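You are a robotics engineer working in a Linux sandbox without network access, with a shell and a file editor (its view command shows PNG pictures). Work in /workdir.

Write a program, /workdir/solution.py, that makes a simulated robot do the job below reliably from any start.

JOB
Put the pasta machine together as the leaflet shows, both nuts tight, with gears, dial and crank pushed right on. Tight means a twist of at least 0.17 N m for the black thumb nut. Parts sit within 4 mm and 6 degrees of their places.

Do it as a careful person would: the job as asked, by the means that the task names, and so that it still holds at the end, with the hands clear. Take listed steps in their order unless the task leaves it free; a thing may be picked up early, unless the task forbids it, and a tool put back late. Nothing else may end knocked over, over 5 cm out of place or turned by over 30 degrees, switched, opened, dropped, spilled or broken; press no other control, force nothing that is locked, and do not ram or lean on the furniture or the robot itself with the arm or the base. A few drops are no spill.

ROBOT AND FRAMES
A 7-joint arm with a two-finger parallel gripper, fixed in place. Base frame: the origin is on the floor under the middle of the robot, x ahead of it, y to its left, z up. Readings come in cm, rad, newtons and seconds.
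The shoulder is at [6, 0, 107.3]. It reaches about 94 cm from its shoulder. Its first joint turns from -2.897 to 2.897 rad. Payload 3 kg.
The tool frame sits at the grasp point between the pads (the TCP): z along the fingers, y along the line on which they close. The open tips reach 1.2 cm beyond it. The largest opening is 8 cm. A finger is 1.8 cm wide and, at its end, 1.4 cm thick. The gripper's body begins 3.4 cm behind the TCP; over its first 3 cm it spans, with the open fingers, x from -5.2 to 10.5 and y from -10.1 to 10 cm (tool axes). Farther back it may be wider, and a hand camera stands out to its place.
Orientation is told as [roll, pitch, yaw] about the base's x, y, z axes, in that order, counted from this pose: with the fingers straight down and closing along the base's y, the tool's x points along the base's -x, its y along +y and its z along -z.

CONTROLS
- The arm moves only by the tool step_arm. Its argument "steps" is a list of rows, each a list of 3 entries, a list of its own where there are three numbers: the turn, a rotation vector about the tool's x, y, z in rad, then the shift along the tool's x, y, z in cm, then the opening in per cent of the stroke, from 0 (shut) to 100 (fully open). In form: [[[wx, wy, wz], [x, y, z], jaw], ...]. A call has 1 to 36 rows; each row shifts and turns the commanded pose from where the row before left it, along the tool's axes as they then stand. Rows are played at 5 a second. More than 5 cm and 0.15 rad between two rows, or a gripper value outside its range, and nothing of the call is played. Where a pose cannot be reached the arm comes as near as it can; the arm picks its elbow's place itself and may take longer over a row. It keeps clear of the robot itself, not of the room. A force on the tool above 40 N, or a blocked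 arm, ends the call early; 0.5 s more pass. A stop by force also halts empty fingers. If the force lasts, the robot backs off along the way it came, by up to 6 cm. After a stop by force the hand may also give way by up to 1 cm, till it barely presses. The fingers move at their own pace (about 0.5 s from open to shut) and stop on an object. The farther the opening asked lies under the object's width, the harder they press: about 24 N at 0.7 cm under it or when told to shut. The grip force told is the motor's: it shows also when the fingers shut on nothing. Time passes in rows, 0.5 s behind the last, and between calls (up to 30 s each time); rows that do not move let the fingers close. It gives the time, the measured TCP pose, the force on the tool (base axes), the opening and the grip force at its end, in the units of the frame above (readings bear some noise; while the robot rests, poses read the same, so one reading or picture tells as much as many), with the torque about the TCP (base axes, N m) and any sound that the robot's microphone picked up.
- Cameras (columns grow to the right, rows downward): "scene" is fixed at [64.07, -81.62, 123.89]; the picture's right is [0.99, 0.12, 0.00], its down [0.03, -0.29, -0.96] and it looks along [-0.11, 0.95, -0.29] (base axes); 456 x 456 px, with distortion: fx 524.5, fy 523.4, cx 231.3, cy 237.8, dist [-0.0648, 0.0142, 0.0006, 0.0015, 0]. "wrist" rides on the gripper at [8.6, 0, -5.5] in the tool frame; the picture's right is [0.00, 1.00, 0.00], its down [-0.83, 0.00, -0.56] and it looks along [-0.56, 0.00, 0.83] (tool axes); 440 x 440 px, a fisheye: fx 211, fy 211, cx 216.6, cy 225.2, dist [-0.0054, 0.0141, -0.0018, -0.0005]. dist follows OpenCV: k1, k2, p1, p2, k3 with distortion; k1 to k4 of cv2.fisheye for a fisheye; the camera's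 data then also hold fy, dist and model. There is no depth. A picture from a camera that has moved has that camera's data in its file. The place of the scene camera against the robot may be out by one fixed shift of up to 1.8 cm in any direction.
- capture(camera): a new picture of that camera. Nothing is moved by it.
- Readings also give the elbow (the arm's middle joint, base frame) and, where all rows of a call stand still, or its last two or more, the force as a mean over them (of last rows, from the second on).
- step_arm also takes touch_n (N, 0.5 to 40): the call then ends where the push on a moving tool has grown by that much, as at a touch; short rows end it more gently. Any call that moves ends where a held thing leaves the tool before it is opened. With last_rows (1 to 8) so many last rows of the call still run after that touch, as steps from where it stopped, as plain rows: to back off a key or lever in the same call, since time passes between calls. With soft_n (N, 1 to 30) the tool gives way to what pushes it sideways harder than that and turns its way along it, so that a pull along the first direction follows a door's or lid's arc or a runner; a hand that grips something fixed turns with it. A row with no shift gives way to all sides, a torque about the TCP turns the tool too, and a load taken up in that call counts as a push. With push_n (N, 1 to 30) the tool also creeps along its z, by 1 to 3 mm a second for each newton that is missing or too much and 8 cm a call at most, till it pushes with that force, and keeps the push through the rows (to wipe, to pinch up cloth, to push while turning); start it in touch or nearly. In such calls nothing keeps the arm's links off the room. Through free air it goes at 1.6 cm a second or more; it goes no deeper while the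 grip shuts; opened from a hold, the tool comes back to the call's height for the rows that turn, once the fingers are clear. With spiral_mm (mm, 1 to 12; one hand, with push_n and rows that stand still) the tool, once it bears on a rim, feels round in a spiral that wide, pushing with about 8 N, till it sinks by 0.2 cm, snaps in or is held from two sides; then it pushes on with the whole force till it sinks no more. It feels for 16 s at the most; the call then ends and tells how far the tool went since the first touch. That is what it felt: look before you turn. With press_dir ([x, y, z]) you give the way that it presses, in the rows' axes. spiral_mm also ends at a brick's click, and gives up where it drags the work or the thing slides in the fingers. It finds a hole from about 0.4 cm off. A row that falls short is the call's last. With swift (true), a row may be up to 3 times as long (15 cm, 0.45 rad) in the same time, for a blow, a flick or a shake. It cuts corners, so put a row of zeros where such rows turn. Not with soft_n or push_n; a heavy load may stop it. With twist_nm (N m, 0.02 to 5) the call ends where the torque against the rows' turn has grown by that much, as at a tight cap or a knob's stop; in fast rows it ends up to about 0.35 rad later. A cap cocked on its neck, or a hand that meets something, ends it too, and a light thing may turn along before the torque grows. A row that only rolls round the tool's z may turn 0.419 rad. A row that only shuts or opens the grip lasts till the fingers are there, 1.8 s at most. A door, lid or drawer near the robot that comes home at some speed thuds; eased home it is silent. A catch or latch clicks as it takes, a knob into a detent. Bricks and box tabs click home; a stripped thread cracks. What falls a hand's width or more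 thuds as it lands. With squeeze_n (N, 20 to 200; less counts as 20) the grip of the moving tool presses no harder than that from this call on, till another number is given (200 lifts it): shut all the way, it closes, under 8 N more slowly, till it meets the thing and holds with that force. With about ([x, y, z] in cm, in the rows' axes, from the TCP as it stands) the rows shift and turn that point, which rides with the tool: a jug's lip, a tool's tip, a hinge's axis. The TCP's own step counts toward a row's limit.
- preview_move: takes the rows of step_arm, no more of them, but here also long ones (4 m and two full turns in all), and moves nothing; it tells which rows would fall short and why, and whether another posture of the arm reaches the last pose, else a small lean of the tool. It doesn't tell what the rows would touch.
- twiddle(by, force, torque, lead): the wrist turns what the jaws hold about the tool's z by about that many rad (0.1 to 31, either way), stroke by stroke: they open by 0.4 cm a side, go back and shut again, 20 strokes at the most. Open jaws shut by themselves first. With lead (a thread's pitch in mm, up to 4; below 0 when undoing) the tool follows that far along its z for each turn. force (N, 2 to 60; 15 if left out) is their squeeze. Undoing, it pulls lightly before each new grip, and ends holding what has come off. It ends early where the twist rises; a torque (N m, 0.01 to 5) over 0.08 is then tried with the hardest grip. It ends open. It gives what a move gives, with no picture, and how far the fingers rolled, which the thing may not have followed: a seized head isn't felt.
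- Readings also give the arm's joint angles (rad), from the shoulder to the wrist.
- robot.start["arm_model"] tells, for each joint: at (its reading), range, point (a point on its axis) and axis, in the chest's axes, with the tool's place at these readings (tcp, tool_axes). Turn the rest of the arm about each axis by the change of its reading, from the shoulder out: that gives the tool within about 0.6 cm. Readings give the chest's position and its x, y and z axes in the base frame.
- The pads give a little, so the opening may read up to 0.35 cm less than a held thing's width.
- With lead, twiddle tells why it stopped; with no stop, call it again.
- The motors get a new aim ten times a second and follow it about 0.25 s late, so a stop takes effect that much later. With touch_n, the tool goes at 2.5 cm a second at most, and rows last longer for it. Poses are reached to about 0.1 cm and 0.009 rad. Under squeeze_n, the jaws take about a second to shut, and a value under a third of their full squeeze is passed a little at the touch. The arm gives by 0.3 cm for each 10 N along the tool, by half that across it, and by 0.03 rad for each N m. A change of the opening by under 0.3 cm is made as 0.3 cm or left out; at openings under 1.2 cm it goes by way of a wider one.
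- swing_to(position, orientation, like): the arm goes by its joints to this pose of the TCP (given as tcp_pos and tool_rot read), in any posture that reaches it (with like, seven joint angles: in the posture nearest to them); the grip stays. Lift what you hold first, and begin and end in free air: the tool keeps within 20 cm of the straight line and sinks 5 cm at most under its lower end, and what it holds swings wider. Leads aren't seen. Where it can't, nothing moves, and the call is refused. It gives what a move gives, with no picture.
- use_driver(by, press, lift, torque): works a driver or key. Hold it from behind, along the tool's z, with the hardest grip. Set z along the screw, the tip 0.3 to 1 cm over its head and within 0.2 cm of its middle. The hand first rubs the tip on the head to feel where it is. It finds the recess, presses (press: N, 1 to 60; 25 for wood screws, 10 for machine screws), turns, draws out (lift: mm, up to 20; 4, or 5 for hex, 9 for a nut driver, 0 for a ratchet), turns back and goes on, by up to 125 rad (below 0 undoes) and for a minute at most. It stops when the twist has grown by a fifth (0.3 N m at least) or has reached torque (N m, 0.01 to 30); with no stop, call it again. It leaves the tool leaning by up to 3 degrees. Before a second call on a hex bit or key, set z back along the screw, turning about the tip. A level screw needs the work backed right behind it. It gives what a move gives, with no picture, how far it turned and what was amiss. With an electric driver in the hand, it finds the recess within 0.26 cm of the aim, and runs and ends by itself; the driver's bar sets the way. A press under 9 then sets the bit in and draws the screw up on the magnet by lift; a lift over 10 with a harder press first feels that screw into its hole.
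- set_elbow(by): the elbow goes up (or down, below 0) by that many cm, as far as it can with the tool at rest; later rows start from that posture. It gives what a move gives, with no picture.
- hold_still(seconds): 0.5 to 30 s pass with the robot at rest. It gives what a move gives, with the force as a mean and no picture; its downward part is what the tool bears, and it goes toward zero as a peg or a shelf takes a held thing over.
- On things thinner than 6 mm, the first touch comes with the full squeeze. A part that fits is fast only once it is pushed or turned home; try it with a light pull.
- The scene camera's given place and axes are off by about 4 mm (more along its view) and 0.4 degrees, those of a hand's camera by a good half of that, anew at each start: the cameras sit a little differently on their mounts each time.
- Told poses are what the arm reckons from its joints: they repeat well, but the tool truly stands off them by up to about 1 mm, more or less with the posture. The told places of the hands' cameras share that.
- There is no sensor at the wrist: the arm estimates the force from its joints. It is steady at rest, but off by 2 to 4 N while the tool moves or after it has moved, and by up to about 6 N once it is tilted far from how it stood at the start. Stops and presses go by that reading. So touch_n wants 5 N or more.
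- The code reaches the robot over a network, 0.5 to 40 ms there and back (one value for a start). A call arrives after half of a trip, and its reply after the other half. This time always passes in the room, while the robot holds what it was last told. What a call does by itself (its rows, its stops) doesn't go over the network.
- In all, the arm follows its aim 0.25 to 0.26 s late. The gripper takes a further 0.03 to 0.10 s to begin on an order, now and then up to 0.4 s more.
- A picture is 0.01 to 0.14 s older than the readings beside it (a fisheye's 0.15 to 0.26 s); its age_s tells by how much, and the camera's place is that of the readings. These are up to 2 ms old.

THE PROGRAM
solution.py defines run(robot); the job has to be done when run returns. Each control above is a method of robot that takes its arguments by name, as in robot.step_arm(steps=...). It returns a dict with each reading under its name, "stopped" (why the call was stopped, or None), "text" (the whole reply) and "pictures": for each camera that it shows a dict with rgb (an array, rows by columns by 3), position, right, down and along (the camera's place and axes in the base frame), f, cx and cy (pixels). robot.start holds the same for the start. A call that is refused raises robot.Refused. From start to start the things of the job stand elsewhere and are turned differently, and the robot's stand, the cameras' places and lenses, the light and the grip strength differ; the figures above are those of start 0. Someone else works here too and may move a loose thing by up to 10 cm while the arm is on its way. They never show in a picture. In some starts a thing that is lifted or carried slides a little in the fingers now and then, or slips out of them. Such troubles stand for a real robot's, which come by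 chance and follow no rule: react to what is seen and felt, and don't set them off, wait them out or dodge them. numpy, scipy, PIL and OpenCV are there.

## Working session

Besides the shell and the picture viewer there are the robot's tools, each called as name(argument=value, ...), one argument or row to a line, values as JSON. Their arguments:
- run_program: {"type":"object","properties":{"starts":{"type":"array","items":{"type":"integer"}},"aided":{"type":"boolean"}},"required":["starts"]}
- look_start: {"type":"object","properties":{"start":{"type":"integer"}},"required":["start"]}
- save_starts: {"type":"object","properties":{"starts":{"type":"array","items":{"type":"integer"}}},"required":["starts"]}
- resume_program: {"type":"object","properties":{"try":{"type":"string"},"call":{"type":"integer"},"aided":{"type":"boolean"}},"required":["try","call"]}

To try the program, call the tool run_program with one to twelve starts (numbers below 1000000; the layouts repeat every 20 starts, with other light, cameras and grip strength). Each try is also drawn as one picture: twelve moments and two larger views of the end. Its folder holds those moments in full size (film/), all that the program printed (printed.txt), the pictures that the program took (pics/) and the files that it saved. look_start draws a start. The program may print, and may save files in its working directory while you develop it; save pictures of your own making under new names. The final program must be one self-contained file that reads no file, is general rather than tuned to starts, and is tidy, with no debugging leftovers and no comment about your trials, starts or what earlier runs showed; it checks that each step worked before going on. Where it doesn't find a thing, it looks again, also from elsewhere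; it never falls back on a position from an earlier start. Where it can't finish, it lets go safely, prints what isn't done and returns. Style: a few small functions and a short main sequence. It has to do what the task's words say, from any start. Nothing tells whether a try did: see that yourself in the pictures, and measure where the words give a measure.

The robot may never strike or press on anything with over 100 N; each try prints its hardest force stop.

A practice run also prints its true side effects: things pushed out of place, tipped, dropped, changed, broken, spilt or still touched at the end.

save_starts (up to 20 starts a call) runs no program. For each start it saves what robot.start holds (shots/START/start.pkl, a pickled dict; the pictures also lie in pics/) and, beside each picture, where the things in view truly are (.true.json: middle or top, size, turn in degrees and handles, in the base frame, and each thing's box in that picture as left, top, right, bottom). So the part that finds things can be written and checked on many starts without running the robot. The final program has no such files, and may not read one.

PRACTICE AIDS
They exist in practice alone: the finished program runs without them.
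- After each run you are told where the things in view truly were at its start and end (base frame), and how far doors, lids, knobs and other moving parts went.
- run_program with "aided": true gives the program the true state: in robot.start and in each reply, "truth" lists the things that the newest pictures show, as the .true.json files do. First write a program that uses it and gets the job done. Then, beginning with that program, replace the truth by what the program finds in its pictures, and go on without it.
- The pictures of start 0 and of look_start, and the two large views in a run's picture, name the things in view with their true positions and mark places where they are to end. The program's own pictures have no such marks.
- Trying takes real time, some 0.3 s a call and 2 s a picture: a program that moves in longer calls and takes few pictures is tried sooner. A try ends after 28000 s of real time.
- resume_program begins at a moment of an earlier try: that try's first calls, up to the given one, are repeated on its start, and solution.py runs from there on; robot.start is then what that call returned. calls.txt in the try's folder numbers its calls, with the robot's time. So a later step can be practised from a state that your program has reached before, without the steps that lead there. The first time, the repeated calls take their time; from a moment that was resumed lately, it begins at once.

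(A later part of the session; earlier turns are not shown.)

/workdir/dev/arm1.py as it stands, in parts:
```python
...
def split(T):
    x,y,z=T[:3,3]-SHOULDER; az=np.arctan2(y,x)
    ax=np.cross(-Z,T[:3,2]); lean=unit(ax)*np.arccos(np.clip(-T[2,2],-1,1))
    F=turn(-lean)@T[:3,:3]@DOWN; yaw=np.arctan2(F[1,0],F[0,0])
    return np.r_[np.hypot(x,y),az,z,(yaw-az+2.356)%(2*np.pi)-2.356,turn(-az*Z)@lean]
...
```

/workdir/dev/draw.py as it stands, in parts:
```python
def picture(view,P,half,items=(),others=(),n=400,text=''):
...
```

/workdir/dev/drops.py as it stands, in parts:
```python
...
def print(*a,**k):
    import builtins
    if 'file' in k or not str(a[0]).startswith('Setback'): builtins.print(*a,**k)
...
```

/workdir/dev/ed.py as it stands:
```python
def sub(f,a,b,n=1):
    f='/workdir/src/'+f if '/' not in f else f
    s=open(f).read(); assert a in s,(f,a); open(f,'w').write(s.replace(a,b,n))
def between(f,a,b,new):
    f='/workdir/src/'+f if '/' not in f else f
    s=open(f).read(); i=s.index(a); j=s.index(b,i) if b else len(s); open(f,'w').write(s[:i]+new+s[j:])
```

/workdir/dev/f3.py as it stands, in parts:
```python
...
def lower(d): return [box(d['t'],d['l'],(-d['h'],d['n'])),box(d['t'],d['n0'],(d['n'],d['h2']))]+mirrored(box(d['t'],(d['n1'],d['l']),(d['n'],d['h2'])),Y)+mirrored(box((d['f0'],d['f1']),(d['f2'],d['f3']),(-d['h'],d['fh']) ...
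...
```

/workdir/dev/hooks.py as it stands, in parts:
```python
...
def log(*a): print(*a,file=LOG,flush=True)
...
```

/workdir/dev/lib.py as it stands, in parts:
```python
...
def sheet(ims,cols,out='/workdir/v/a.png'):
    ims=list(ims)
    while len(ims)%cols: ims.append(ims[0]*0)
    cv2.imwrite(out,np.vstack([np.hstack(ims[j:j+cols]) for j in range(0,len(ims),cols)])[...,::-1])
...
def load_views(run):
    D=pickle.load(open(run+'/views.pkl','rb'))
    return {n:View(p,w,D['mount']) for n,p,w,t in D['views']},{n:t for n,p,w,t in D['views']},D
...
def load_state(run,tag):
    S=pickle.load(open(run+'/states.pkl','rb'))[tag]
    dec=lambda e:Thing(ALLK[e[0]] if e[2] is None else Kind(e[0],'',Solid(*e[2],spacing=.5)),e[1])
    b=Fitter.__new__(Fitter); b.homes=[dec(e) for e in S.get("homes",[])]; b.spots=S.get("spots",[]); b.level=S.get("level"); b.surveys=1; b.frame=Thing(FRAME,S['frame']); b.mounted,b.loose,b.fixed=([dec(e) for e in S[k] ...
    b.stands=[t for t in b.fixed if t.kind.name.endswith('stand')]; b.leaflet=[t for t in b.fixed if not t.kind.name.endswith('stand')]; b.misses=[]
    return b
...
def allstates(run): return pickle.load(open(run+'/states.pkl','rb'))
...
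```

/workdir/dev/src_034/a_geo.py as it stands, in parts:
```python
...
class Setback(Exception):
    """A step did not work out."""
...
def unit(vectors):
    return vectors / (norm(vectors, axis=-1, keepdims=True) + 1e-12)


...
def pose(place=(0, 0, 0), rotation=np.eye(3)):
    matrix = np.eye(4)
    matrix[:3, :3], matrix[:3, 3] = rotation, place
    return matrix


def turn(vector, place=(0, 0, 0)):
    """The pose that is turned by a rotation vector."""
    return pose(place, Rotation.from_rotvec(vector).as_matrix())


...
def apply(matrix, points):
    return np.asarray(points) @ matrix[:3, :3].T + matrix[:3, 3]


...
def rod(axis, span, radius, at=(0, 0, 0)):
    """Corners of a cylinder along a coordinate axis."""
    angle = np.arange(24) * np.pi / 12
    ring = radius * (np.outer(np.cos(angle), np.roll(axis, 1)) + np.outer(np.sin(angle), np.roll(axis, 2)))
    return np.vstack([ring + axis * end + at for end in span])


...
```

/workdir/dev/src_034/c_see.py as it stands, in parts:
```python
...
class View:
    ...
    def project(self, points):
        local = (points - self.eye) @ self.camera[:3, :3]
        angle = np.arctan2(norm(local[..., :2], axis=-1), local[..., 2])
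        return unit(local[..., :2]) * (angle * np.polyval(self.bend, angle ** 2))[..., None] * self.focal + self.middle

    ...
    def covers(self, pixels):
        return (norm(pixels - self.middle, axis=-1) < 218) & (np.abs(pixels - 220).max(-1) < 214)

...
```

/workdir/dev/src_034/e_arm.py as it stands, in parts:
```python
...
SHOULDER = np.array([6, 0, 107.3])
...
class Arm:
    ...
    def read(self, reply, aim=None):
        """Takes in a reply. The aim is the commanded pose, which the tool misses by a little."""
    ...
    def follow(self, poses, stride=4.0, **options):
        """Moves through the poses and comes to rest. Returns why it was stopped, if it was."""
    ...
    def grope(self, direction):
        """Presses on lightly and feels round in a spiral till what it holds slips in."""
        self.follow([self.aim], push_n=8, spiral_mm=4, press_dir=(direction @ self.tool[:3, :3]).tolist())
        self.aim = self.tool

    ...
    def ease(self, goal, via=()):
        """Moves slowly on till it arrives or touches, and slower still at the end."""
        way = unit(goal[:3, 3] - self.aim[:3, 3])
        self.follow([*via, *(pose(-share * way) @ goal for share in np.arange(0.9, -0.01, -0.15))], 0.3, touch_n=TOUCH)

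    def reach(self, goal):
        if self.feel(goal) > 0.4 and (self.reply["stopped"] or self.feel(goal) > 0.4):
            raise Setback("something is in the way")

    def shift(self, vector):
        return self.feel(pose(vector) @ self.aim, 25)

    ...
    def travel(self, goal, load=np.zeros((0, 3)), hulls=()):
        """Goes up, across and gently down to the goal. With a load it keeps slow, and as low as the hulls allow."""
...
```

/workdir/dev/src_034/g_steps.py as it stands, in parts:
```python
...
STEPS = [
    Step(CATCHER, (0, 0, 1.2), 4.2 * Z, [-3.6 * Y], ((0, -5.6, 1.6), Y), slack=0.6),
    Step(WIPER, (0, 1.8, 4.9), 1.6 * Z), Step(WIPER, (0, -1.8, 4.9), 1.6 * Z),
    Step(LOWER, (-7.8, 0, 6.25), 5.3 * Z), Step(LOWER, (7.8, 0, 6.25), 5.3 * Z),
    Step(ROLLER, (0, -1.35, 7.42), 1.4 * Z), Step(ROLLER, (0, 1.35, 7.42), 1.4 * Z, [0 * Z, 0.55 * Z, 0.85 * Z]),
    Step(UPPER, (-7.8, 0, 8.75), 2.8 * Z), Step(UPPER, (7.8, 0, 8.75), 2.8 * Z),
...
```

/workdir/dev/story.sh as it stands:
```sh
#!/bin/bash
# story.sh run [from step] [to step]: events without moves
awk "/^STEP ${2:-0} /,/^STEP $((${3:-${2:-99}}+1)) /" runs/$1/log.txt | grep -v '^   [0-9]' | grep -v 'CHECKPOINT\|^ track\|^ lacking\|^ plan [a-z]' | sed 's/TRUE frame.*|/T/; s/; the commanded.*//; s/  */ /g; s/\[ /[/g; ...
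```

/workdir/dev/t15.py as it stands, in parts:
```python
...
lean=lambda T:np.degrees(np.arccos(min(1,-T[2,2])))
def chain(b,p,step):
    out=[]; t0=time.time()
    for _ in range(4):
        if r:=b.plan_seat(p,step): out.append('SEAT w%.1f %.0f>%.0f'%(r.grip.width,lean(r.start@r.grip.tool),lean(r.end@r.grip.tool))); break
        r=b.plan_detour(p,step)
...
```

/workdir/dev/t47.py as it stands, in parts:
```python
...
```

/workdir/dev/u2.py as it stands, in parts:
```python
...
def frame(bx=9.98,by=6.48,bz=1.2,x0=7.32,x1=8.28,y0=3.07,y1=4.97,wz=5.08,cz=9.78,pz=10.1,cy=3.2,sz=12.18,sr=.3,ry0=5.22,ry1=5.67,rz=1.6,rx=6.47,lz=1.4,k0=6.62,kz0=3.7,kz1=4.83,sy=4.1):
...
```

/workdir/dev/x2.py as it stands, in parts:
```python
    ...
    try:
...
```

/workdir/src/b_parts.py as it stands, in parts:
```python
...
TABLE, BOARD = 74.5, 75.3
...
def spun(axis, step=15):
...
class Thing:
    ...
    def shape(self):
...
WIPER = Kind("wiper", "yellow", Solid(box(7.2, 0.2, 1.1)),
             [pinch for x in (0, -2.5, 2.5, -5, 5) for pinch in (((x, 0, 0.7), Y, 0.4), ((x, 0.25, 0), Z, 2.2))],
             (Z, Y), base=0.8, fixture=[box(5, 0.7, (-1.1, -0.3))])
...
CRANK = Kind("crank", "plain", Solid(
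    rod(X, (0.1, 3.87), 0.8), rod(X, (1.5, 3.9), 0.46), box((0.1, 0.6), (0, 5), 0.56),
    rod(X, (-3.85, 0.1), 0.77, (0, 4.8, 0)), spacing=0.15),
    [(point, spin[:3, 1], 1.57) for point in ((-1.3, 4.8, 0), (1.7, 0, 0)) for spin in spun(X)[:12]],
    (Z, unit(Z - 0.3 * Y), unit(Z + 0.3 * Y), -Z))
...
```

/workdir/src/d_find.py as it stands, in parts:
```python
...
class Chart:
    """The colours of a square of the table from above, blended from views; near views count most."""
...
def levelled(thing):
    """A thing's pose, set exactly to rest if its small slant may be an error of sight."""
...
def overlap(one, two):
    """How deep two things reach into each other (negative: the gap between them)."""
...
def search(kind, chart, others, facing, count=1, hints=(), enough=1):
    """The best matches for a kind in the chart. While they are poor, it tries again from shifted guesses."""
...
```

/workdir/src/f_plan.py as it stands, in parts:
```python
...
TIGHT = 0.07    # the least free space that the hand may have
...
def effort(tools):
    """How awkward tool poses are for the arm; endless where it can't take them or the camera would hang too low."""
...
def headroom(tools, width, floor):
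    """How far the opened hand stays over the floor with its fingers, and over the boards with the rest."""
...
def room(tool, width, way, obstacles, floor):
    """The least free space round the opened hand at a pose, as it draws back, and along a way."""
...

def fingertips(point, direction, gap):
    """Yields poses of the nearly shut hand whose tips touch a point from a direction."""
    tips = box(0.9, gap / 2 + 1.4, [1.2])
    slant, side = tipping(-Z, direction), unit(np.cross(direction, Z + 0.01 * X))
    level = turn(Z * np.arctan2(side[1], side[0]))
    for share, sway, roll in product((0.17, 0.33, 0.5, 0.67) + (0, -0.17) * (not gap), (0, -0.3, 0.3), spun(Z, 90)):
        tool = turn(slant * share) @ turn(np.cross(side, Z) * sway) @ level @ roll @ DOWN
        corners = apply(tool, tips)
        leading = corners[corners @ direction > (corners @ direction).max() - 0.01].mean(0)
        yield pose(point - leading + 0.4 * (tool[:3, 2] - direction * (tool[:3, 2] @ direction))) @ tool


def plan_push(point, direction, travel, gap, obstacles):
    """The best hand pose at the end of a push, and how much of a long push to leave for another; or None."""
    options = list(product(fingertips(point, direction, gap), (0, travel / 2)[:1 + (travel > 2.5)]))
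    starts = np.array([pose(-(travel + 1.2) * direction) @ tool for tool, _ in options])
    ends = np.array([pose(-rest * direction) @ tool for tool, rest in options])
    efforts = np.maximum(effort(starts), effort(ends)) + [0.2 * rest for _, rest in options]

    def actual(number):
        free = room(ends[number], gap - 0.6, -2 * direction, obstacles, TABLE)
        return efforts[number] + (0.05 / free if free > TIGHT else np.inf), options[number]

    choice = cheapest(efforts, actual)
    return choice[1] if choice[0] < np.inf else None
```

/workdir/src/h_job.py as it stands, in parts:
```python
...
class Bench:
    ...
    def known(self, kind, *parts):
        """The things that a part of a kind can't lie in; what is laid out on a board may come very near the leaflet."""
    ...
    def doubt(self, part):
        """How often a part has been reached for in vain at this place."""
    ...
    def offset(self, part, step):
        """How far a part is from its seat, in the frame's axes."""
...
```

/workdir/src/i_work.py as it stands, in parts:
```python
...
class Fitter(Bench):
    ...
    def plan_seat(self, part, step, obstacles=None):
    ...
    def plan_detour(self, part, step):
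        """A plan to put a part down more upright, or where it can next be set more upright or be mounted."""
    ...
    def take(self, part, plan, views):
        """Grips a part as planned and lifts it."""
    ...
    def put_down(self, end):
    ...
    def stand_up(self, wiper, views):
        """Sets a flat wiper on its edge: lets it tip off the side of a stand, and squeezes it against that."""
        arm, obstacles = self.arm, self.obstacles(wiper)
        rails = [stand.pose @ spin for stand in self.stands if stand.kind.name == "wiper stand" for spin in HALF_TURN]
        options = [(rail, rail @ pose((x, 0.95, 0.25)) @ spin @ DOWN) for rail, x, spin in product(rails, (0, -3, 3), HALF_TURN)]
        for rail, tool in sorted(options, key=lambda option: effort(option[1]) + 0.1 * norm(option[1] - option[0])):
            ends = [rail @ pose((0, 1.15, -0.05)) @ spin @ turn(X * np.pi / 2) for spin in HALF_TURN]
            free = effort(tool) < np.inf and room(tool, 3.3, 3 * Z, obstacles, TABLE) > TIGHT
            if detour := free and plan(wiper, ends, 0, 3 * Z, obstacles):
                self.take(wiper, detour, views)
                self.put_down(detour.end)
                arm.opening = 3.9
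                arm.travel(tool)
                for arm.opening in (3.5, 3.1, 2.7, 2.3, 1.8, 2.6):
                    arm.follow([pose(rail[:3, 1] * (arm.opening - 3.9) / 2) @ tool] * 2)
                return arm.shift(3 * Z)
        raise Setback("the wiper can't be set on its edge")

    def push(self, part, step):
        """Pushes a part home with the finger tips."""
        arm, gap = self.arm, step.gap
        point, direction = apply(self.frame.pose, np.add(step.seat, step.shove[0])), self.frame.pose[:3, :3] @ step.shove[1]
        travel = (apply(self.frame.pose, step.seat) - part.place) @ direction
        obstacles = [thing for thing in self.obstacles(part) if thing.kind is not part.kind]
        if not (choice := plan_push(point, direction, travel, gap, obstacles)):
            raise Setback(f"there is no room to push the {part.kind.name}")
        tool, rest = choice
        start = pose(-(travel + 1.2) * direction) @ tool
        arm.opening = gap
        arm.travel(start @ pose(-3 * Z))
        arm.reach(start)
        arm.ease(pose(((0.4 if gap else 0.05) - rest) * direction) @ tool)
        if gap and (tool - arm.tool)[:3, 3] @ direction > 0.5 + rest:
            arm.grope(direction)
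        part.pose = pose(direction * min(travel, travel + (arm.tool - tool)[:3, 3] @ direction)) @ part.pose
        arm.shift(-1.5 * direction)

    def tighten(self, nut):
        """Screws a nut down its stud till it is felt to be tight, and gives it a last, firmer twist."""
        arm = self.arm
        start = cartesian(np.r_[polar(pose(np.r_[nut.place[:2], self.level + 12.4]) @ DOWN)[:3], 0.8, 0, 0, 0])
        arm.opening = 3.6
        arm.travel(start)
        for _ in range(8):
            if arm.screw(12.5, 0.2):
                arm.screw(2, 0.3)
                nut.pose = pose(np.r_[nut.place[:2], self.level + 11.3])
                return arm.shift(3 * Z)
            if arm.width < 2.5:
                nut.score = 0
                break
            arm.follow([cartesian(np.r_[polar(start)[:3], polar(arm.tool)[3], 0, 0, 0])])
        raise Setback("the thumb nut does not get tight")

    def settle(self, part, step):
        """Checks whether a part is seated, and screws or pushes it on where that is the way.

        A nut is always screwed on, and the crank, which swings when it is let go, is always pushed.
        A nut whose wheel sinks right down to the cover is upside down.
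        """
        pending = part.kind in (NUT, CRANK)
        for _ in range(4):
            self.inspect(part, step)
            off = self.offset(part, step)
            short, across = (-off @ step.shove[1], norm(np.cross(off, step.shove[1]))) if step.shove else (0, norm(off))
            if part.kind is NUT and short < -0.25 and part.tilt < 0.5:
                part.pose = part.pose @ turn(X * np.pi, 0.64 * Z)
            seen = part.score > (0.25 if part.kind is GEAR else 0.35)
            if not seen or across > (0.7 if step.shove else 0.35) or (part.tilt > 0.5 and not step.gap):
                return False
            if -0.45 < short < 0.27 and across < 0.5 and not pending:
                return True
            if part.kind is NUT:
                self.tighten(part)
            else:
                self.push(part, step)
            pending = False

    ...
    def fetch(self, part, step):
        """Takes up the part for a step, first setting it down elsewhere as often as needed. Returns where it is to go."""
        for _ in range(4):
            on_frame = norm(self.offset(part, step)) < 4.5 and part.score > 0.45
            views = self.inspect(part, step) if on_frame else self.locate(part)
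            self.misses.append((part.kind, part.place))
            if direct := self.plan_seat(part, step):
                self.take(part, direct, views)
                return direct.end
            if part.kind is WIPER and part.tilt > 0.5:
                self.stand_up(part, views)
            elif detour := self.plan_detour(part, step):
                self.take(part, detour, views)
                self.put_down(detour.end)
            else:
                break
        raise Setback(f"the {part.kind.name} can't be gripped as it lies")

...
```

```bash
cd /workdir; cat > /tmp/e2.py <<'EOF'
exec(open('/workdir/dev/ed.py').read())
between('i_work.py','    def push(self','    def tighten','''    def push(self, part, point, direction, travel, gap=0):
        """Pushes a part along with the finger tips till they are at a point. Returns whether there was room for that."""
        arm, obstacles = self.arm, [thing for thing in self.obstacles(part) if not gap or thing.kind is not part.kind]
        if not (choice := plan_push(point, direction, travel, gap, obstacles)):
            return False
        tool, rest = choice
        start = pose(-(travel + 1.2) * direction) @ tool
        arm.opening = gap
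        arm.travel(start @ pose(-3 * Z))
        arm.reach(start)
        arm.ease(pose(((0.4 if gap else 0.05) - rest) * direction) @ tool)
        if gap and (tool - arm.tool)[:3, 3] @ direction > 0.5 + rest:
            arm.grope(direction)
        part.pose = pose(direction * min(travel, travel + (arm.tool - tool)[:3, 3] @ direction)) @ part.pose
        arm.shift(-1.5 * direction)
        return True

    def push_home(self, part, step):
        point, direction = apply(self.frame.pose, np.add(step.seat, step.shove[0])), self.frame.pose[:3, :3] @ step.shove[1]
        if not self.push(part, point, direction, -self.offset(part, step) @ step.shove[1], step.gap):
            raise Setback(f"there is no room to push the {part.kind.name}")

    def nudge(self, part):
        """Slides a part that can't be gripped toward more room and an easier reach. Returns whether that could be done."""
        def promise(direction):
            path = [Thing(part.kind, pose(far * direction + 0.2 * Z) @ part.pose) for far in (1.5, 3, 4.5)]
            gaps = [-max(overlap(moved, thing) for thing in self.obstacles(part)) for moved in path]
            return min(3, gaps[-1]) - norm(path[-1].place - self.spots[0]) / 4 if min(gaps) > -0.15 else -np.inf

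        corners = apply(part.pose, part.shape.corners)
        options = [(promise(direction), direction) for direction in rod(Z, [0], 1)]
        for merit, direction in sorted(options, key=lambda option: -option[0]):
            depths = corners @ direction
            back = corners[depths < depths.min() + 0.4].mean(0) * (1, 1, 0) + Z * (part.bottom + 0.55)
            if merit > -np.inf and self.push(part, back + 4.5 * direction, direction, 4.5):
                return True
        return False

''')
sub('i_work.py',"                self.push(part, step)\n","                self.push_home(part, step)\n")
sub('i_work.py','''        """Sets a flat wiper on its edge: lets it tip off the side of a stand, and squeezes it against that."""
''','''        """Sets a flat wiper on its edge, if it can: lets it tip off the side of a stand, and squeezes it against that."""
''')
sub('i_work.py','''                for arm.opening in (3.5, 3.1, 2.7, 2.3, 1.8, 2.6):
                    arm.follow([pose(rail[:3, 1] * (arm.opening - 3.9) / 2) @ tool] * 2)
                return arm.shift(3 * Z)
        raise Setback("the wiper can't be set on its edge")
''','''                for opening in (3.5, 3.1, 2.7, 2.3, 1.8, 2.6):
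                    arm.opening = opening
                    arm.follow([pose(rail[:3, 1] * (opening - 3.9) / 2) @ tool] * 2)
                arm.shift(3 * Z)
                return True
        return False

    def set_aside(self, part, step, views):
        """Puts a part down so that it can be gripped better, if it can."""
        if part.kind is WIPER and part.tilt > 0.5:
            return self.stand_up(part, views)
        if detour := self.plan_detour(part, step):
            self.take(part, detour, views)
            self.put_down(detour.end)
        return bool(detour)
''')
between('i_work.py','            if part.kind is WIPER and part.tilt > 0.5:\n                self.stand_up','        raise Setback(f"the {part.kind.name} can\'t be gripped','''            if not (self.set_aside(part, step, views) or self.doubt(part) > 1 and self.nudge(part)):
                break
''')
sub('f_plan.py',"    efforts = np.maximum(effort(starts), effort(ends)) + [0.2 * rest for _, rest in options]\n","    efforts = np.maximum(effort(starts), effort(ends)) + [0.2 * rest for _, rest in options]\n")
sub('f_plan.py',"room(ends[number], gap - 0.6, -2 * direction, obstacles, TABLE)","room(ends[number], gap - 0.6, starts[number, :3, 3] - ends[number, :3, 3], obstacles, TABLE)")
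EOF
python3 /tmp/e2.py; python3 dev/t47.py; cat > dev/t49.py <<'EOF'
exec(open('/workdir/dev/t15.py').read().split("if __name__")[0])
def fake(b):
    def push(part,point,direction,travel,gap=0):
        r=plan_push(point,direction,travel,gap,b.obstacles(part))
        if r: part.pose=pose(direction*(travel-r[1]))@part.pose; print('   push',direction,'lean %.0f'%lean(r[0]),'rest',r[1],'->',part.place,'range %.1f'%norm((part.place-SHOULDER)[:2]))
        return bool(r)
    b.push=push
if __name__=='__main__':
  for run,tag in (('034_start313',2),('033_start204',16)):
    b=load_state('runs/'+run,tag); fake(b); step=STEPS[tag]; V,T,D=load_views('runs/'+run); txt=open('runs/'+run+'/log.txt').read().split('\nSTEP %d '%tag)[1]
    import re
    P=np.array(re.findall(r'locate [a-z ]*\[([^]]*)\]',txt)[1].split(),float); n0=allstates('runs/'+run)[tag]['call']
    p=[t for t in b.loose if t.kind is step.kind][0]; views=[V[n] for n in sorted(V) if n>n0+12 and V[n].covers(V[n].project(P)) and norm(V[n].eye-P)<30][:3]
    a=search(step.kind,Chart(views,P,15),b.known(step.kind,p),b.frame.pose[:3,0])[0]; p.pose=levelled(a); print(run,P,p.place,a.score,np.degrees(p.tilt))
    for _ in range(3):
        t0=time.time(); print(' ',b.nudge(p),'%.0fs'%(time.time()-t0),bool(b.plan_seat(p,step)),bool(b.plan_detour(p,step)))
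EOF
python3 dev/t49.py
```

```text
303 [0 0] c[1 0] r0.0 e0.00 | [0 0] c[1 0] r0.0 e0.00 | [15  0] c[1 0] r0.0 e0.07 | [15  0] c[1 0] r0.0 e0.07 | [-15   0] c[1 0] r0.0 e0.07 | [-15   0] c[1 0] r0.0 e0.07
304 [0 0] c[1 0] r0.0 e0.00 | [0 0] c[1 0] r0.0 e0.00 | [15  0] c[1 0] r0.0 e0.07 | [15  0] c[1 0] r0.0 e0.07 | [-15   0] c[1 0] r0.0 e0.07 | [-15   0] c[1 0] r0.0 e0.07
305 [0 0] c[1 0] r0.0 e0.00 | [0 0] c[1 0] r0.0 e0.00 | [15  0] c[1 0] r0.0 e0.07 | [15  0] c[1 0] r0.0 e0.07 | [-15   0] c[1 0] r0.0 e0.07 | [-15   0] c[1 0] r0.0 e0.07
308 [0 0] c[-1  0] r0.0 e0.00 | [0 0] c[-1  0] r0.0 e0.00 | [15  0] c[1 0] r0.0 e0.07 | [15  0] c[1 0] r0.0 e0.07 | [-15   0] c[1 0] r0.0 e0.07 | [-15   0] c[1 0] r0.0 e0.07
309 [0 0] c[1 0] r0.0 e0.00 | [0 0] c[1 0] r0.0 e0.00 | [15  0] c[1 0] r0.0 e0.07 | [15  0] c[1 0] r0.0 e0.07 | [-15   0] c[1 0] r0.0 e0.07 | [-15   0] c[1 0] r0.0 e0.07
310 [0 0] c[1 0] r0.0 e0.00 | [0 0] c[1 0] r0.0 e0.00
311 [0 0] c[1 0] r0.0 e0.09 | [0 0] c[1 0] r0.0 e0.03 | [15  0] c[1 0] r0.0 e0.07 | [15  0] c[1 0] r0.0 e0.07 | [-15   0] c[1 0] r0.0 e0.07 | [-15   0] c[1 0] r0.0 e0.07
313 [0 0] c[1 0] r0.0 e0.00 | [0 0] c[1 0] r0.0 e0.00
314 [-17   0] c[1 0] r0.0 e0.45 | [-17   0] c[1 0] r0.0 e0.32
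315 [0 0] c[1 0] r0.0 e0.00 | [0 0] c[1 0] r0.0 e0.00 | [15  0] c[1 0] r0.0 e0.07 | [15  0] c[1 0] r0.0 e0.07 | [-15   0] c[1 0] r0.0 e0.07 | [-15   0] c[1 0] r0.0 e0.07
318 [0 0] c[-1  0] r0.0 e0.00 | [0 0] c[-1  0] r0.0 e0.00 | [15  0] c[1 0] r0.0 e0.07 | [15  0] c[1 0] r0.0 e0.07 | [-15   0] c[1 0] r0.0 e0.07 | [-15   0] c[1 0] r0.0 e0.07
319 [0 0] c[1 0] r0.0 e0.00 | [0 0] c[1 0] r0.0 e0.00 | [15  0] c[1 0] r0.0 e0.07 | [15  0] c[1 0] r0.0 e0.07 | [-15   0] c[1 0] r0.0 e0.07 | [-15   0] c[1 0] r0.0 e0.07Traceback (most recent call last):
  File "/workdir/dev/t49.py", line 14, in <module>
    a=search(step.kind,Chart(views,P,15),b.known(step.kind,p),b.frame.pose[:3,0])[0]; p.pose=levelled(a); print(run,P,p.place,a.score,np.degrees(p.tilt))
      ~~~~~~^^^^^^^^^^^^^^^^^^^^^^^^^^^^^^^^^^^^^^^^^^^^^^^^^^^^^^^^^^^^^^^^^^^^^
  File "/workdir/src/d_find.py", line 184, in search
    groups = [starts for up in kind.ups for starts in guesses(kind, up, chart, others, count + 3)] + [[hint] for hint in hints]
                                                      ~~~~~~~^^^^^^^^^^^^^^^^^^^^^^^^^^^^^^^^^^^^
  File "/workdir/src/d_find.py", line 69, in guesses
    taken = footprint([piece for piece in known if piece[:, 2].max() > chart.floor + 1.5], chart.grid[0, 0, :2], len(colours))
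                                                                                                                 ~~~^^^^^^^^^
TypeError: object of type 'int' has no len()
```

```bash
cd /workdir; sed -i 's/norm(V\[n\].eye-P)<30/norm(V[n].eye-P)<40/; s/n>n0+12/n>n0+18/' dev/t49.py; python3 dev/t49.py; dev/story.sh 034_start313 2 | cut -c1-150 | head -14;  dev/story.sh 033_start204 16 | cut -c1-150 | head
```

```text
034_start313 [84.   32.87 74.77] [84.056 32.888 74.709] 0.8698476219281455 90.00000000235372
  False 0s False False
  False 0s False False
  False 0s False False
033_start204 [36.63 42.95 75.34] [36.866 42.876 75.589] 0.7285022846205083 5.441120248500773
  False 1s False False
  False 0s False False
  False 0s False False
STEP 2 wiper
 locate wiper [80.16 33.83 76.4 ] sc 1.03 tilt 0.0
 SETBACK the part has slipped out of the fingers
 locate wiper [84. 32.87 74.77] sc 0.89 tilt 90.0
 locate wiper [84.23 32.84 74.89] sc 0.83 tilt 90.0
 plan NONE wiper
 SETBACK the wiper can't be set on its edge
 plan NONE wiper
 locate wiper [84.04 32.86 74.72] sc 0.89 tilt 90.0
 plan NONE wiper
 SETBACK the wiper can't be set on its edge
 seek [(([82.65, 32.72, 76.39]), 0.73)]
 plan NONE wiper
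 locate wiper [84.07 32.85 74.71] sc 0.87 tilt 90.0
STEP 16 crank
 locate crank [17.2 59.38 76.84] sc 0.78 tilt 0.0
 DROPPED crank at [-15.43 3.64 7.54]
 SETBACK the part has slipped out of the fingers
 locate crank [36.63 42.95 75.34] sc 0.69 tilt 0.0
 locate crank [36.64 42.96 75.27] sc 0.71 tilt 0.0
 plan NONE crank
 detour NONE
 SETBACK the crank can't be gripped as it lies
 plan NONE crank
```

```bash
cd /workdir; cat > dev/t50.py <<'EOF'
exec(open('/workdir/dev/t49.py').read().split("if __name__=='__main__':\n  for run,tag in (('034")[0])
import re
ims=[]
for run,tag in (('034_start313',2),('033_start204',16)):
    b=load_state('runs/'+run,tag); fake(b); step=STEPS[tag]; V,T,D=load_views('runs/'+run); txt=open('runs/'+run+'/log.txt').read().split('\nSTEP %d '%tag)[1]
    P=np.array(re.findall(r'locate [a-z ]*\[([^]]*)\]',txt)[1].split(),float); n0=allstates('runs/'+run)[tag]['call']
    p=[t for t in b.loose if t.kind is step.kind][0]; views=[V[n] for n in sorted(V) if n>n0+18 and V[n].covers(V[n].project(P)) and norm(V[n].eye-P)<40][:3]
    a=search(step.kind,Chart(views,P,15),b.known(step.kind,p),b.frame.pose[:3,0])[0]; p.pose=levelled(a)
    print(run,apply(inv(b.frame.pose),p.place),(inv(b.frame.pose)@p.pose)[:3,:3])
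    ims+= [picture(v,p.place,14,[(p.shape,p.pose)]+[(t.shape,t.pose) for t in b.stands+b.leaflet],[],450,run) for v in views[:2]]
    corners = apply(p.pose, p.shape.corners)
    for d in rod(Z,[0],1)[::2]:
        gaps=[max((overlap(Thing(p.kind, pose(far * d + 0.2 * Z) @ p.pose),t),t.kind.name) for t in b.obstacles(p)) for far in (1.5,3,4.5)]
        depths = corners @ d; back = corners[depths < depths.min() + 0.4].mean(0) * (1, 1, 0) + Z * (p.bottom + 0.55)
        tools=np.array(list(fingertips(back,d,0)))
        print(apply(pose(rotation=b.frame.pose[:3,:3].T),d),'%.2f %s'%max(gaps),'reach',(effort(tools)<np.inf).sum(),'head',((headroom(tools,-.6,TABLE)>TIGHT)&(effort(tools)<np.inf)).sum(),bool(plan_push(back+4.5*d,d,4.5,0,b.obstacles(p))))
sheet(ims,2)
EOF
python3 dev/t50.py
```

```text
034_start313 [-27.719  17.701   0.175] [[ 0.999  0.     0.045]
 [ 0.045 -0.    -0.999]
 [-0.     1.    -0.   ]]
[-0.039  0.999  0.   ] -1.13 wiper stand reach 31 head 0 False
[-0.533  0.846  0.   ] -1.41 upper bearing reach 38 head 0 False
[-0.885  0.466  0.   ] -0.35 upper bearing reach 33 head 0 False
[-0.999 -0.039  0.   ] -0.33 upper bearing reach 19 head 0 False
[-0.846 -0.533  0.   ] -0.20 wiper stand reach 8 head 0 False
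[-0.466 -0.885  0.   ] -0.20 wiper stand reach 3 head 0 False
[ 0.039 -0.999 -0.   ] -0.20 wiper stand reach 0 head 0 False
[ 0.533 -0.846 -0.   ] -0.20 wiper stand reach 0 head 0 False
[ 0.885 -0.466 -0.   ] -0.20 wiper stand reach 0 head 0 False
[ 0.999  0.039 -0.   ] -1.88 upper bearing reach 0 head 0 False
[ 0.846  0.533 -0.   ] -1.87 upper bearing reach 0 head 0 False
[ 0.466  0.885 -0.   ] -1.51 upper bearing reach 7 head 0 False
033_start204 [-13.856  -0.422   1.098] [[ 0.859  0.511  0.035]
 [-0.512  0.854  0.088]
 [ 0.016 -0.094  0.995]]
[ 0.723  0.69  -0.   ] 0.62 frame reach 46 head 3 False
[ 0.281  0.96  -0.   ] 0.65 frame reach 36 head 4 False
[-0.236  0.972 -0.   ] -0.40 frame reach 39 head 4 False
[-0.69   0.723 -0.   ] -0.57 dial reach 38 head 3 False
[-0.96   0.281  0.   ] 1.06 dial reach 54 head 3 False
[-0.972 -0.236  0.   ] -0.08 dial reach 63 head 4 False
[-0.723 -0.69   0.   ] 0.17 dial reach 50 head 3 False
[-0.281 -0.96   0.   ] -0.47 frame reach 50 head 3 False
[ 0.236 -0.972  0.   ] 0.60 frame reach 58 head 4 False
[ 0.69  -0.723  0.   ] 0.67 frame reach 48 head 3 False
[ 0.96  -0.281 -0.   ] 0.57 frame reach 55 head 3 False
[ 0.972  0.236 -0.   ] 0.63 frame reach 67 head 4 False
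```

View /workdir/v/a.png

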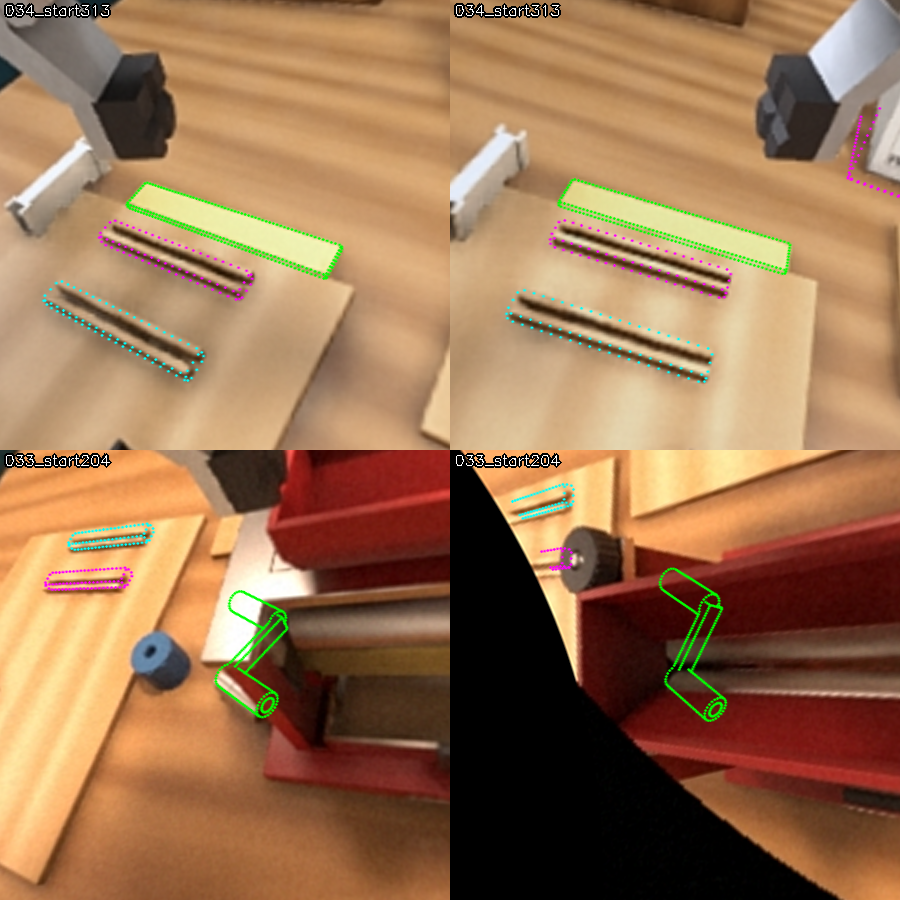

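```bash
cd /workdir; cat > /tmp/e2.py <<'EOF'
exec(open('/workdir/dev/ed.py').read())
sub('f_plan.py','''def fingertips(point, direction, gap):
    """Yields poses of the nearly shut hand whose tips touch a point from a direction."""''','''def fingertips(point, direction, gap):
    """Yields poses of the nearly shut hand whose tips touch a point from a direction, and come no more than 0.4 lower."""''')
sub('f_plan.py','''        yield pose(point - leading + 0.4 * (tool[:3, 2] - direction * (tool[:3, 2] @ direction))) @ tool
''','''        tool = pose(point - leading + 0.4 * (tool[:3, 2] - direction * (tool[:3, 2] @ direction))) @ tool
        yield pose(Z * max(0, min(point[2] - 0.4, BOARD + 0.2) - apply(tool, tips)[:, 2].min())) @ tool
''')
sub('f_plan.py',"touch a point from a direction, and come no more than 0.4 lower.","touch a point from a direction, clear of the table.")
EOF
python3 /tmp/e2.py; python3 dev/t49.py
```

```text
034_start313 [84.   32.87 74.77] [84.056 32.888 74.709] 0.8698476219281455 90.00000000235372
   push [0.866 0.5   0.   ] lean 30 rest 0 -> [87.953 35.138 74.709] range 89.2
  True 0s False False
   push [0.966 0.259 0.   ] lean 30 rest 2.25 -> [90.127 35.72  74.709] range 91.4
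  True 0s False False
   push [0.966 0.259 0.   ] lean 45 rest 2.25 -> [92.3   36.302 74.709] range 93.6
  True 0s False False
033_start204 [36.63 42.95 75.34] [36.866 42.876 75.589] 0.7285022846205083 5.441120248500773
   push [-0.866 -0.5    0.   ] lean 23 rest 0 -> [32.969 40.626 75.589] range 48.8
  True 0s False False
   push [-0.707 -0.707  0.   ] lean 23 rest 0 -> [29.787 37.444 75.589] range 44.4
  True 0s False False
   push [-0.707 -0.707  0.   ] lean 23 rest 2.25 -> [28.196 35.853 75.589] range 42.2
  True 1s False False
```

```bash
cd /workdir; cat > dev/t51.py <<'EOF'
exec(open('/workdir/dev/t49.py').read().split("if __name__=='__main__':\n  for run,tag in (('034")[0])
run,tag='033_start204',16
b=load_state('runs/'+run,tag); step=STEPS[tag]; p=[t for t in b.loose if t.kind is CRANK][0]
F=b.frame.pose; print([(t.kind.name,apply(inv(F),t.place)) for t in b.loose+b.stands+b.leaflet])
R=Rotation.from_matrix([[0.859,0.511,0.035],[-0.512,0.854,0.088],[0.016,-0.094,0.995]]).as_matrix()
for P in ((-13.86,-.42,1.1),(-16,-4.5,1.1),(-16,-14,.82),(0,-20,.82)):
    p.pose=F@pose(P,R if P[2]>1 else turn(-Z*.53)[:3,:3]); ends=[F@pose(step.seat+d)@s for d in step.drops for s in spun(X)]
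    print(P,p.bottom,chain(b,Thing(CRANK,p.pose),step)); why(p,ends,F[:3,:3]@step.way,b.obstacles(p),F)
EOF
python3 dev/t51.py | cut -c1-420
```

```text
[('crank', array([-39.202,  -1.865,   2.327])), ('dial', array([-18.873,   0.535,   1.449])), ('roller stand', array([29.039,  5.093,  2.415])), ('roller stand', array([29.233, 11.116,  2.393])), ('dial stand', array([-37.93 ,  -9.102,   2.704])), ('wiper stand', array([-30.28 ,  14.258,   1.927])), ('wiper stand', array([-30.758,   9.361,   1.924])), ('gear stand', array([ 21.229, -12.261,   2.412])), ('gear stand',
(-13.86, -0.42, 1.1) 74.31484823713022 NONE 3s
    take g72 l[2 5] c[-1  1] einf -1.23 upper; g75 l[2 5] c[ 1 -1] e0.0 -1.23 rolle; g73 l[2 5] c[-1  1] einf -1.26 upper; g76 l[2 5] c[ 1 -1] e0.0 -1.30 rolle; g162 l[-6 -8] c[-1  1] einf -1.56 rolle; g165 l[-6 -8] c[ 1 -1] e0.0 -0.95 upper; g163 l[-6 -8] c[-1  1] einf -1.56 rolle; g166 l[-6 -8] c[ 1 -1] e0.0 -1.22 cover
    leave g358 l[0 0] c[1 0] e0.0 1.00 cover; g358 l[0 0] c[1 0] e0.0 1.00 cover; g358 l[0 0] c[1 0] e0.0 1.00 cover; g358 l[0 0] c[1 0] e0.0 1.00 cover; g361 l[0 0] c[-1  0] e0.2 1.00 cover; g361 l[0 0] c[-1  0] e0.2 1.00 cover; g361 l[0 0] c[-1  0] e0.2 1.00 cover; g361 l[0 0] c[-1  0] e0.2 1.00 cover
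(-16, -4.5, 1.1) 74.3148468692555 NONE 1s
    take g72 l[2 5] c[-1  1] einf -1.32 rolle; g75 l[2 5] c[ 1 -1] e0.0 -1.03 cover; g73 l[2 5] c[-1  1] einf -1.32 rolle; g76 l[2 5] c[ 1 -1] e0.0 -1.23 cover; g162 l[-6 -8] c[-1  1] einf -0.46 rolle; g165 l[-6 -8] c[ 1 -1] e0.0 -1.06 frame; g163 l[-6 -8] c[-1  1] einf -0.46 rolle; g166 l[-6 -8] c[ 1 -1] e0.0 -1.06 frame
    leave g358 l[0 0] c[1 0] e0.0 1.00 cover; g358 l[0 0] c[1 0] e0.0 1.00 cover; g358 l[0 0] c[1 0] e0.0 1.00 cover; g358 l[0 0] c[1 0] e0.0 1.00 cover; g361 l[0 0] c[-1  0] e0.2 1.00 cover; g361 l[0 0] c[-1  0] e0.2 1.00 cover; g361 l[0 0] c[-1  0] e0.2 1.00 cover; g361 l[0 0] c[-1  0] e0.2 1.00 cover
(-16, -14, 0.82) 74.51139400984731 SEAT w1.6 0>30 1s
    take g72 l[0 0] c[-1  1] einf -1.71 rolle; g75 l[0 0] c[ 1 -1] e0.0 -1.71 rolle; g73 l[0 0] c[-1  1] einf -1.68 rolle; g76 l[0 0] c[ 1 -1] e0.0 -1.68 rolle; g1152 l[0 0] c[-1  1] einf -0.00 floor; g1155 l[0 0] c[ 1 -1] e0.0 -0.00 floor; g74 l[0 0] c[-1  1] einf -1.66 rolle; g77 l[0 0] c[ 1 -1] e0.0 -1.66 rolle
    leave g358 l[0 0] c[1 0] e0.0 1.00 cover; g358 l[0 0] c[1 0] e0.0 1.00 cover; g358 l[0 0] c[1 0] e0.0 1.00 cover; g358 l[0 0] c[1 0] e0.0 1.00 cover; g361 l[0 0] c[-1  0] e0.2 1.00 cover; g361 l[0 0] c[-1  0] e0.2 1.00 cover; g361 l[0 0] c[-1  0] e0.2 1.00 cover; g361 l[0 0] c[-1  0] e0.2 1.00 cover
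(0, -20, 0.82) 74.51139404105326 SEAT w1.6 15>15 1s
    take g72 l[0 0] c[-1  1] e0.4 0.00 floor; g75 l[0 0] c[ 1 -1] e0.0 0.00 floor; g73 l[0 0] c[-1  1] e0.4 0.30 floor; g76 l[0 0] c[ 1 -1] e0.0 0.30 floor; g1152 l[0 0] c[-1  1] e0.3 -0.00 floor; g1155 l[0 0] c[ 1 -1] e0.1 -0.00 floor; g74 l[0 0] c[-1  1] e0.4 0.50 floor; g77 l[0 0] c[ 1 -1] e0.0 0.50 floor
    leave g358 l[0 0] c[1 0] e0.0 1.00 cover; g358 l[0 0] c[1 0] e0.0 1.00 cover; g358 l[0 0] c[1 0] e0.0 1.00 cover; g358 l[0 0] c[1 0] e0.0 1.00 cover; g361 l[0 0] c[-1  0] e0.2 1.00 cover; g361 l[0 0] c[-1  0] e0.2 1.00 cover; g361 l[0 0] c[-1  0] e0.2 1.00 cover; g361 l[0 0] c[-1  0] e0.2 1.00 cover
```

```bash
cd /workdir; cat > /tmp/e2.py <<'EOF'
exec(open('/workdir/dev/ed.py').read())
between('i_work.py','    def nudge(self','    def tighten','''    def nudge(self, part):
        """Slides a part that can't be gripped toward more room and an easier reach, if it can."""
        def comfort(place):
            return min(25, norm(place - self.frame.place)) - max(12, abs(norm((place - SHOULDER)[:2]) - 55))

        def free(shift):
            path = [Thing(part.kind, pose(share * shift + 0.2 * Z) @ part.pose) for share in (0.25, 0.5, 0.75, 1)]
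            return all(overlap(moved, thing) < 0.15 for moved, thing in product(path, self.obstacles(part)))

        corners = apply(part.pose, part.shape.corners)
        shifts = [shift for shift in rod(Z, [0], 8)[::2].tolist() + rod(Z, [0], 4.5).tolist()
                  if comfort(part.place + shift) >= comfort(part.place)]
        for shift in sorted(np.array(shifts), key=lambda shift: -comfort(part.place + shift)):
            depths = corners @ unit(shift)
            back = corners[depths < depths.min() + 0.4].mean(0) * (1, 1, 0) + Z * (part.bottom + 0.55)
            if free(shift) and self.push(part, back + shift, unit(shift), norm(shift)):
                return True
        return False

''')
sub('i_work.py','''        shifts = [shift for shift in rod(Z, [0], 8)[::2].tolist() + rod(Z, [0], 4.5).tolist()
                  if comfort(part.place + shift) >= comfort(part.place)]
        for shift in sorted(np.array(shifts), key''','''        shifts = [shift for far in (8, 4.5) for shift in rod(Z, [0], far) if comfort(part.place + shift) >= comfort(part.place)]
        for shift in sorted(shifts, key''')
EOF
python3 /tmp/e2.py; python3 dev/t49.py; dev/resume.sh runs/034_start310 10 dev/x2.py; grep -n "CHECKPOINT 10" runs/034_start310/log.txt; head -3 runs/034_start310/calls.txt; ls runs | tail -3
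```

```text
034_start313 [84.   32.87 74.77] [84.056 32.888 74.709] 0.8698476219281455 90.00000000235372
   push [-0.966  0.259  0.   ] lean 23 rest 0 -> [76.329 34.958 74.709] range 78.5
  True 0s False False
   push [-0.966  0.259  0.   ] lean 23 rest 4.0 -> [72.465 35.994 74.709] range 75.6
  True 0s False False
   push [-0.966 -0.259  0.   ] lean 23 rest 4.0 -> [68.601 34.958 74.709] range 71.7
  True 0s False False
033_start204 [36.63 42.95 75.34] [36.866 42.876 75.589] 0.7285022846205083 5.441120248500773
   push [-0.866 -0.5    0.   ] lean 23 rest 4.0 -> [33.402 40.876 75.589] range 49.2
  True 0s False False
   push [-0.707 -0.707  0.   ] lean 23 rest 0 -> [27.745 35.219 75.589] range 41.4
  True 1s True True
   push [-0.707  0.707  0.   ] lean 15 rest 0 -> [22.089 40.876 75.589] range 43.9
  True 0s True True
415:CHECKPOINT 10 407
1 0.0 s capture
2 13.0 s step_arm
3 13.0 s capture
034_start315
034_start318
034_start319call 407
```

```bash
cd /workdir; sed -n '415,450p' runs/034_start310/log.txt | cut -c1-130
```

```text
CHECKPOINT 10 407
STEP 10 thumb nut real 2705 cpu 375
 plan thumb nut w 2.55 tcp in part [-0.   0.   0.6] picktilt 3 room 0.29 lean [ 0. -0.] cam [-0. -1.] end [ 7.8 -4.1 11.3]
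 plan NONE thumb nut
   408 t1049 17  [63.31 -9.15 91.59] F [-1.7  0.2  0.8] w 7.96 0.1  q [-0.02  0.3  -0.14  2.1   0.06  0.75 -0.16]
   410 t1052 10  [73.82  4.43 91.52] F [-0.8 -0.9  2.6] w 7.96 0.1  q [ 0.13  0.57 -0.07  1.67  0.04  0.91  0.07]
 locate thumb nut [68.14 -2.47 75.97] sc 0.91 tilt 12.0
 plan thumb nut w 2.55 tcp in part [-0.   0.   0.9] picktilt 12 room 0.50 lean [ 0. -0.] cam [0. 1.] end [ 7.8 -4.1 11.3]
   412 t1063 15  [67.52 -1.5  91.11] F [-0.3  0.3  1.4] w 3.54 0.1  q [ 0.41  0.39 -0.41  2.06 -0.04  0.61  1.1 ]
   413 t1068 13 8 [67.48 -1.49 80.75] F [-2.1  0.1  3.3] w 3.54 0.0  q [ 0.35  0.61 -0.35  2.04  0.03  0.41  1.08]
   415 t1070 5 8 [67.83 -2.02 77.94] F [-0.9 -1.1  5. ] w 3.54 0.0  q [ 0.32  0.68 -0.32  2.01  0.05  0.38  1.07]
   416 t1072 4 8 [67.95 -2.27 76.78] F [-1.8 -0.7  4.1] w 3.54 0.0  q [ 0.31  0.71 -0.31  2.    0.06  0.36  1.06]
   417 t1073 5  [67.95 -2.26 76.78] F [-1.8 -0.8  3.7] w 2.41 33.1  q [ 0.31  0.71 -0.32  2.    0.06  0.36  1.07]
   418 t1075 5 25 [68.   -2.27 79.76] F [-1.1 -0.1  1.5] w 2.41 32.6  q [ 0.33  0.64 -0.34  2.02  0.05  0.41  1.07]
   419 t1081 36  [55.04 17.33 86.04] F [-1.2 -0.7  1.5] w 0.0 23.1 stopped in row 25: the held thing left the tool; the commanded 
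 SETBACK the part has slipped out of the fingers
   420 t1082 5  [55.04 17.34 86.03] F [-1.2 -0.6  1.5] w 0.59 0.2  q [ 0.09  0.27  0.24  2.36 -0.33  0.48 -0.87]
   421 t1085 7 8 [54.7  17.51 90.03] F [-1.8  0.1 -0.3] w 0.59 0.0  q [ 0.07  0.17  0.28  2.37 -0.25  0.56 -0.93]
   422 t1090 22  [37.75 33.72 91.57] F [-1.1 -0.1  2.2] w 8.01 0.0  q [ 0.35  0.01  0.46  2.52 -0.01  0.61  0.38]
   424 t1092 10  [52.07 31.6  91.49] F [-1.6  0.3  2.8] w 8.01 0.1  q [ 0.26  0.26  0.34  2.18 -0.13  0.72  0.25]
 plan thumb nut w 2.55 tcp in part [-0.   0.   0.6] picktilt 6 room 1.00 lean [-0. -0.] cam [-0. -1.] end [ 7.8 -4.1 11.3]
 plan NONE thumb nut
   426 t1097 13  [53.28  9.2  91.51] F [-0.4  1.3  1.7] w 8.01 0.0  q [ 0.    0.06  0.19  2.45 -0.02  0.63 -0.13]
   428 t1100 11  [57.99 25.76 91.47] F [-0.9 -1.2  2.5] w 8.01 0.0  q [ 0.2   0.31  0.27  2.1  -0.12  0.74  0.2 ]
 locate thumb nut [57.29 12.17 75.73] sc 0.86 tilt 16.0
   430 t1108 13  [54.55  4.39 91.5 ] F [-1.8  1.4  3.2] w 8.01 0.1  q [-0.04  0.07  0.13  2.44 -0.02  0.64 -0.13]
   432 t1110 11  [61.1  20.36 91.56] F [-1.7 -0.4  1.4] w 8.01 0.0  q [ 0.15  0.33  0.21  2.07 -0.1   0.75  0.19]
 locate thumb nut [57.29 12.19 75.64] sc 0.86 tilt 11.0
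 plan thumb nut w 2.55 tcp in part [-0.   0.   0.9] picktilt 11 room 0.30 lean [-0. -0.] cam [-0. -1.] end [ 7.8 -4.1 11.3]
   434 t1121 11  [58.12 12.06 91.5 ] F [-0.7 -0.2  2. ] w 3.13 0.1  q [ 0.    0.26  0.21  2.13  0.03  0.92 -0.13]
   435 t1126 14 8 [58.13 12.02 80.41] F [-0.8 -0.9  4.6] w 3.13 0.1  q [ 0.02  0.49  0.18  2.14 -0.02  0.69 -0.12]
   437 t1128 5 8 [57.64 12.06 77.62] F [-1.3 -2.3  2.8] w 3.13 0.2  q [ 0.01  0.55  0.2   2.14 -0.05  0.63 -0.09]
   438 t1130 4 8 [57.52 12.08 76.91] F [-2.  -1.9  5. ] w 3.13 0.0 stopped in row 3: the force on the tool changed by as much as w
   439 t1131 3 25 [57.51 12.09 76.99] F [-1.3 -1.6  2.4] w 3.13 0.1  q [ 0.01  0.56  0.19  2.14 -0.06  0.62 -0.09]
   440 t1132 5  [57.51 12.09 76.99] F [-1.3 -1.7  2.4] w 2.36 32.5  q [ 0.01  0.56  0.19  2.14 -0.06  0.62 -0.09]
   441 t1134 6 25 [57.57 12.09 80.01] F [-1.6 -0.3  1. ] w 2.36 32.5  q [ 0.    0.49  0.2   2.15 -0.04  0.68 -0.1 ]
```

resume_program(
  try="034_start310",
  call=421,
)

```text
start 310: the program ran to its end; ended at 2277 s after 368 calls; force stops 0; side effects: none; picture: runs/035_start310/film.png
truly, at the start (base frame, cm): pasta machine frame middle [40.9, 35.2, 80.6], turned -65.0 degrees; lower bearing middle [7.1, 49.5, 75.3], turned 127.0 degrees; upper bearing middle [22.3, 49.2, 76.5], turned -49.0 degrees; roller wiper middle [29.7, 61.5, 76.4], turned -45.0 degrees; pasta roller middle [73.5, 15.9, 76.9], turned -138.0 degrees; brass gear middle [55.4, 10.1, 76.9], turned 128.0 degrees; lower bearing middle [23.5, 73.0, 76.5], turned 132.0 degrees; upper bearing middle [31.8, 50.9, 76.5], turned 22.0 degrees; roller wiper middle [33.2, 65.1, 76.4], turned -45.0 degrees; pasta roller middle [78.1, 19.8, 76.9], turned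 -138.0 degrees; brass gear middle [59.4, 5.5, 76.9], turned 128.0 degrees; thickness dial middle [12.5, 51.9, 77.2], turned 132.0 degrees; pasta crank middle [17.7, 60.0, 76.9], turned -135.0 degrees; roller cover middle [65.8, 11.9, 76.4], turned -49.0 degrees; feed hopper middle [63.3, 40.7, 77.2], turned -45.0 degrees; flour catcher middle [51.6, 52.3, 76.6], turned -45.0 degrees
truly, at the end (base frame, cm): pasta machine frame middle [40.9, 35.1, 80.6], turned -65.0 degrees; lower bearing middle [44.2, 28.0, 80.7], turned 115.0 degrees; upper bearing middle [44.2, 28.0, 83.2], turned -65.0 degrees; pasta roller middle [39.8, 34.4, 81.9], turned -154.0 degrees; lower bearing middle [37.6, 42.1, 80.7], turned 115.0 degrees; upper bearing middle [37.6, 42.1, 83.2], turned -65.0 degrees; roller wiper middle [39.3, 34.4, 79.4], turned -65.0 degrees; pasta roller middle [42.1, 35.6, 81.9], turned -154.0 degrees; thickness dial middle [37.8, 44.7, 82.0], turned 25.0 degrees; pasta crank middle [34.3, 45.6, 79.4], turned 53.0 degrees; roller cover middle [40.8, 35.2, 84.8], turned -65.0 degrees; feed hopper middle [40.8, 35.2, 86.2], turned -65.0 degrees; flour catcher middle [40.6, 35.0, 77.0], turned -64.0 degrees; black thumb nut middle [41.2, 43.9, 85.8], turned -52.0 degrees; black thumb nut middle [40.5, 26.3, 85.8], turned 15.0 degrees; first pasta machine board middle [23.0, 57.7, 75.5], turned -45.0 degrees
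Setback: the thumb nut is not seated
DONE
```

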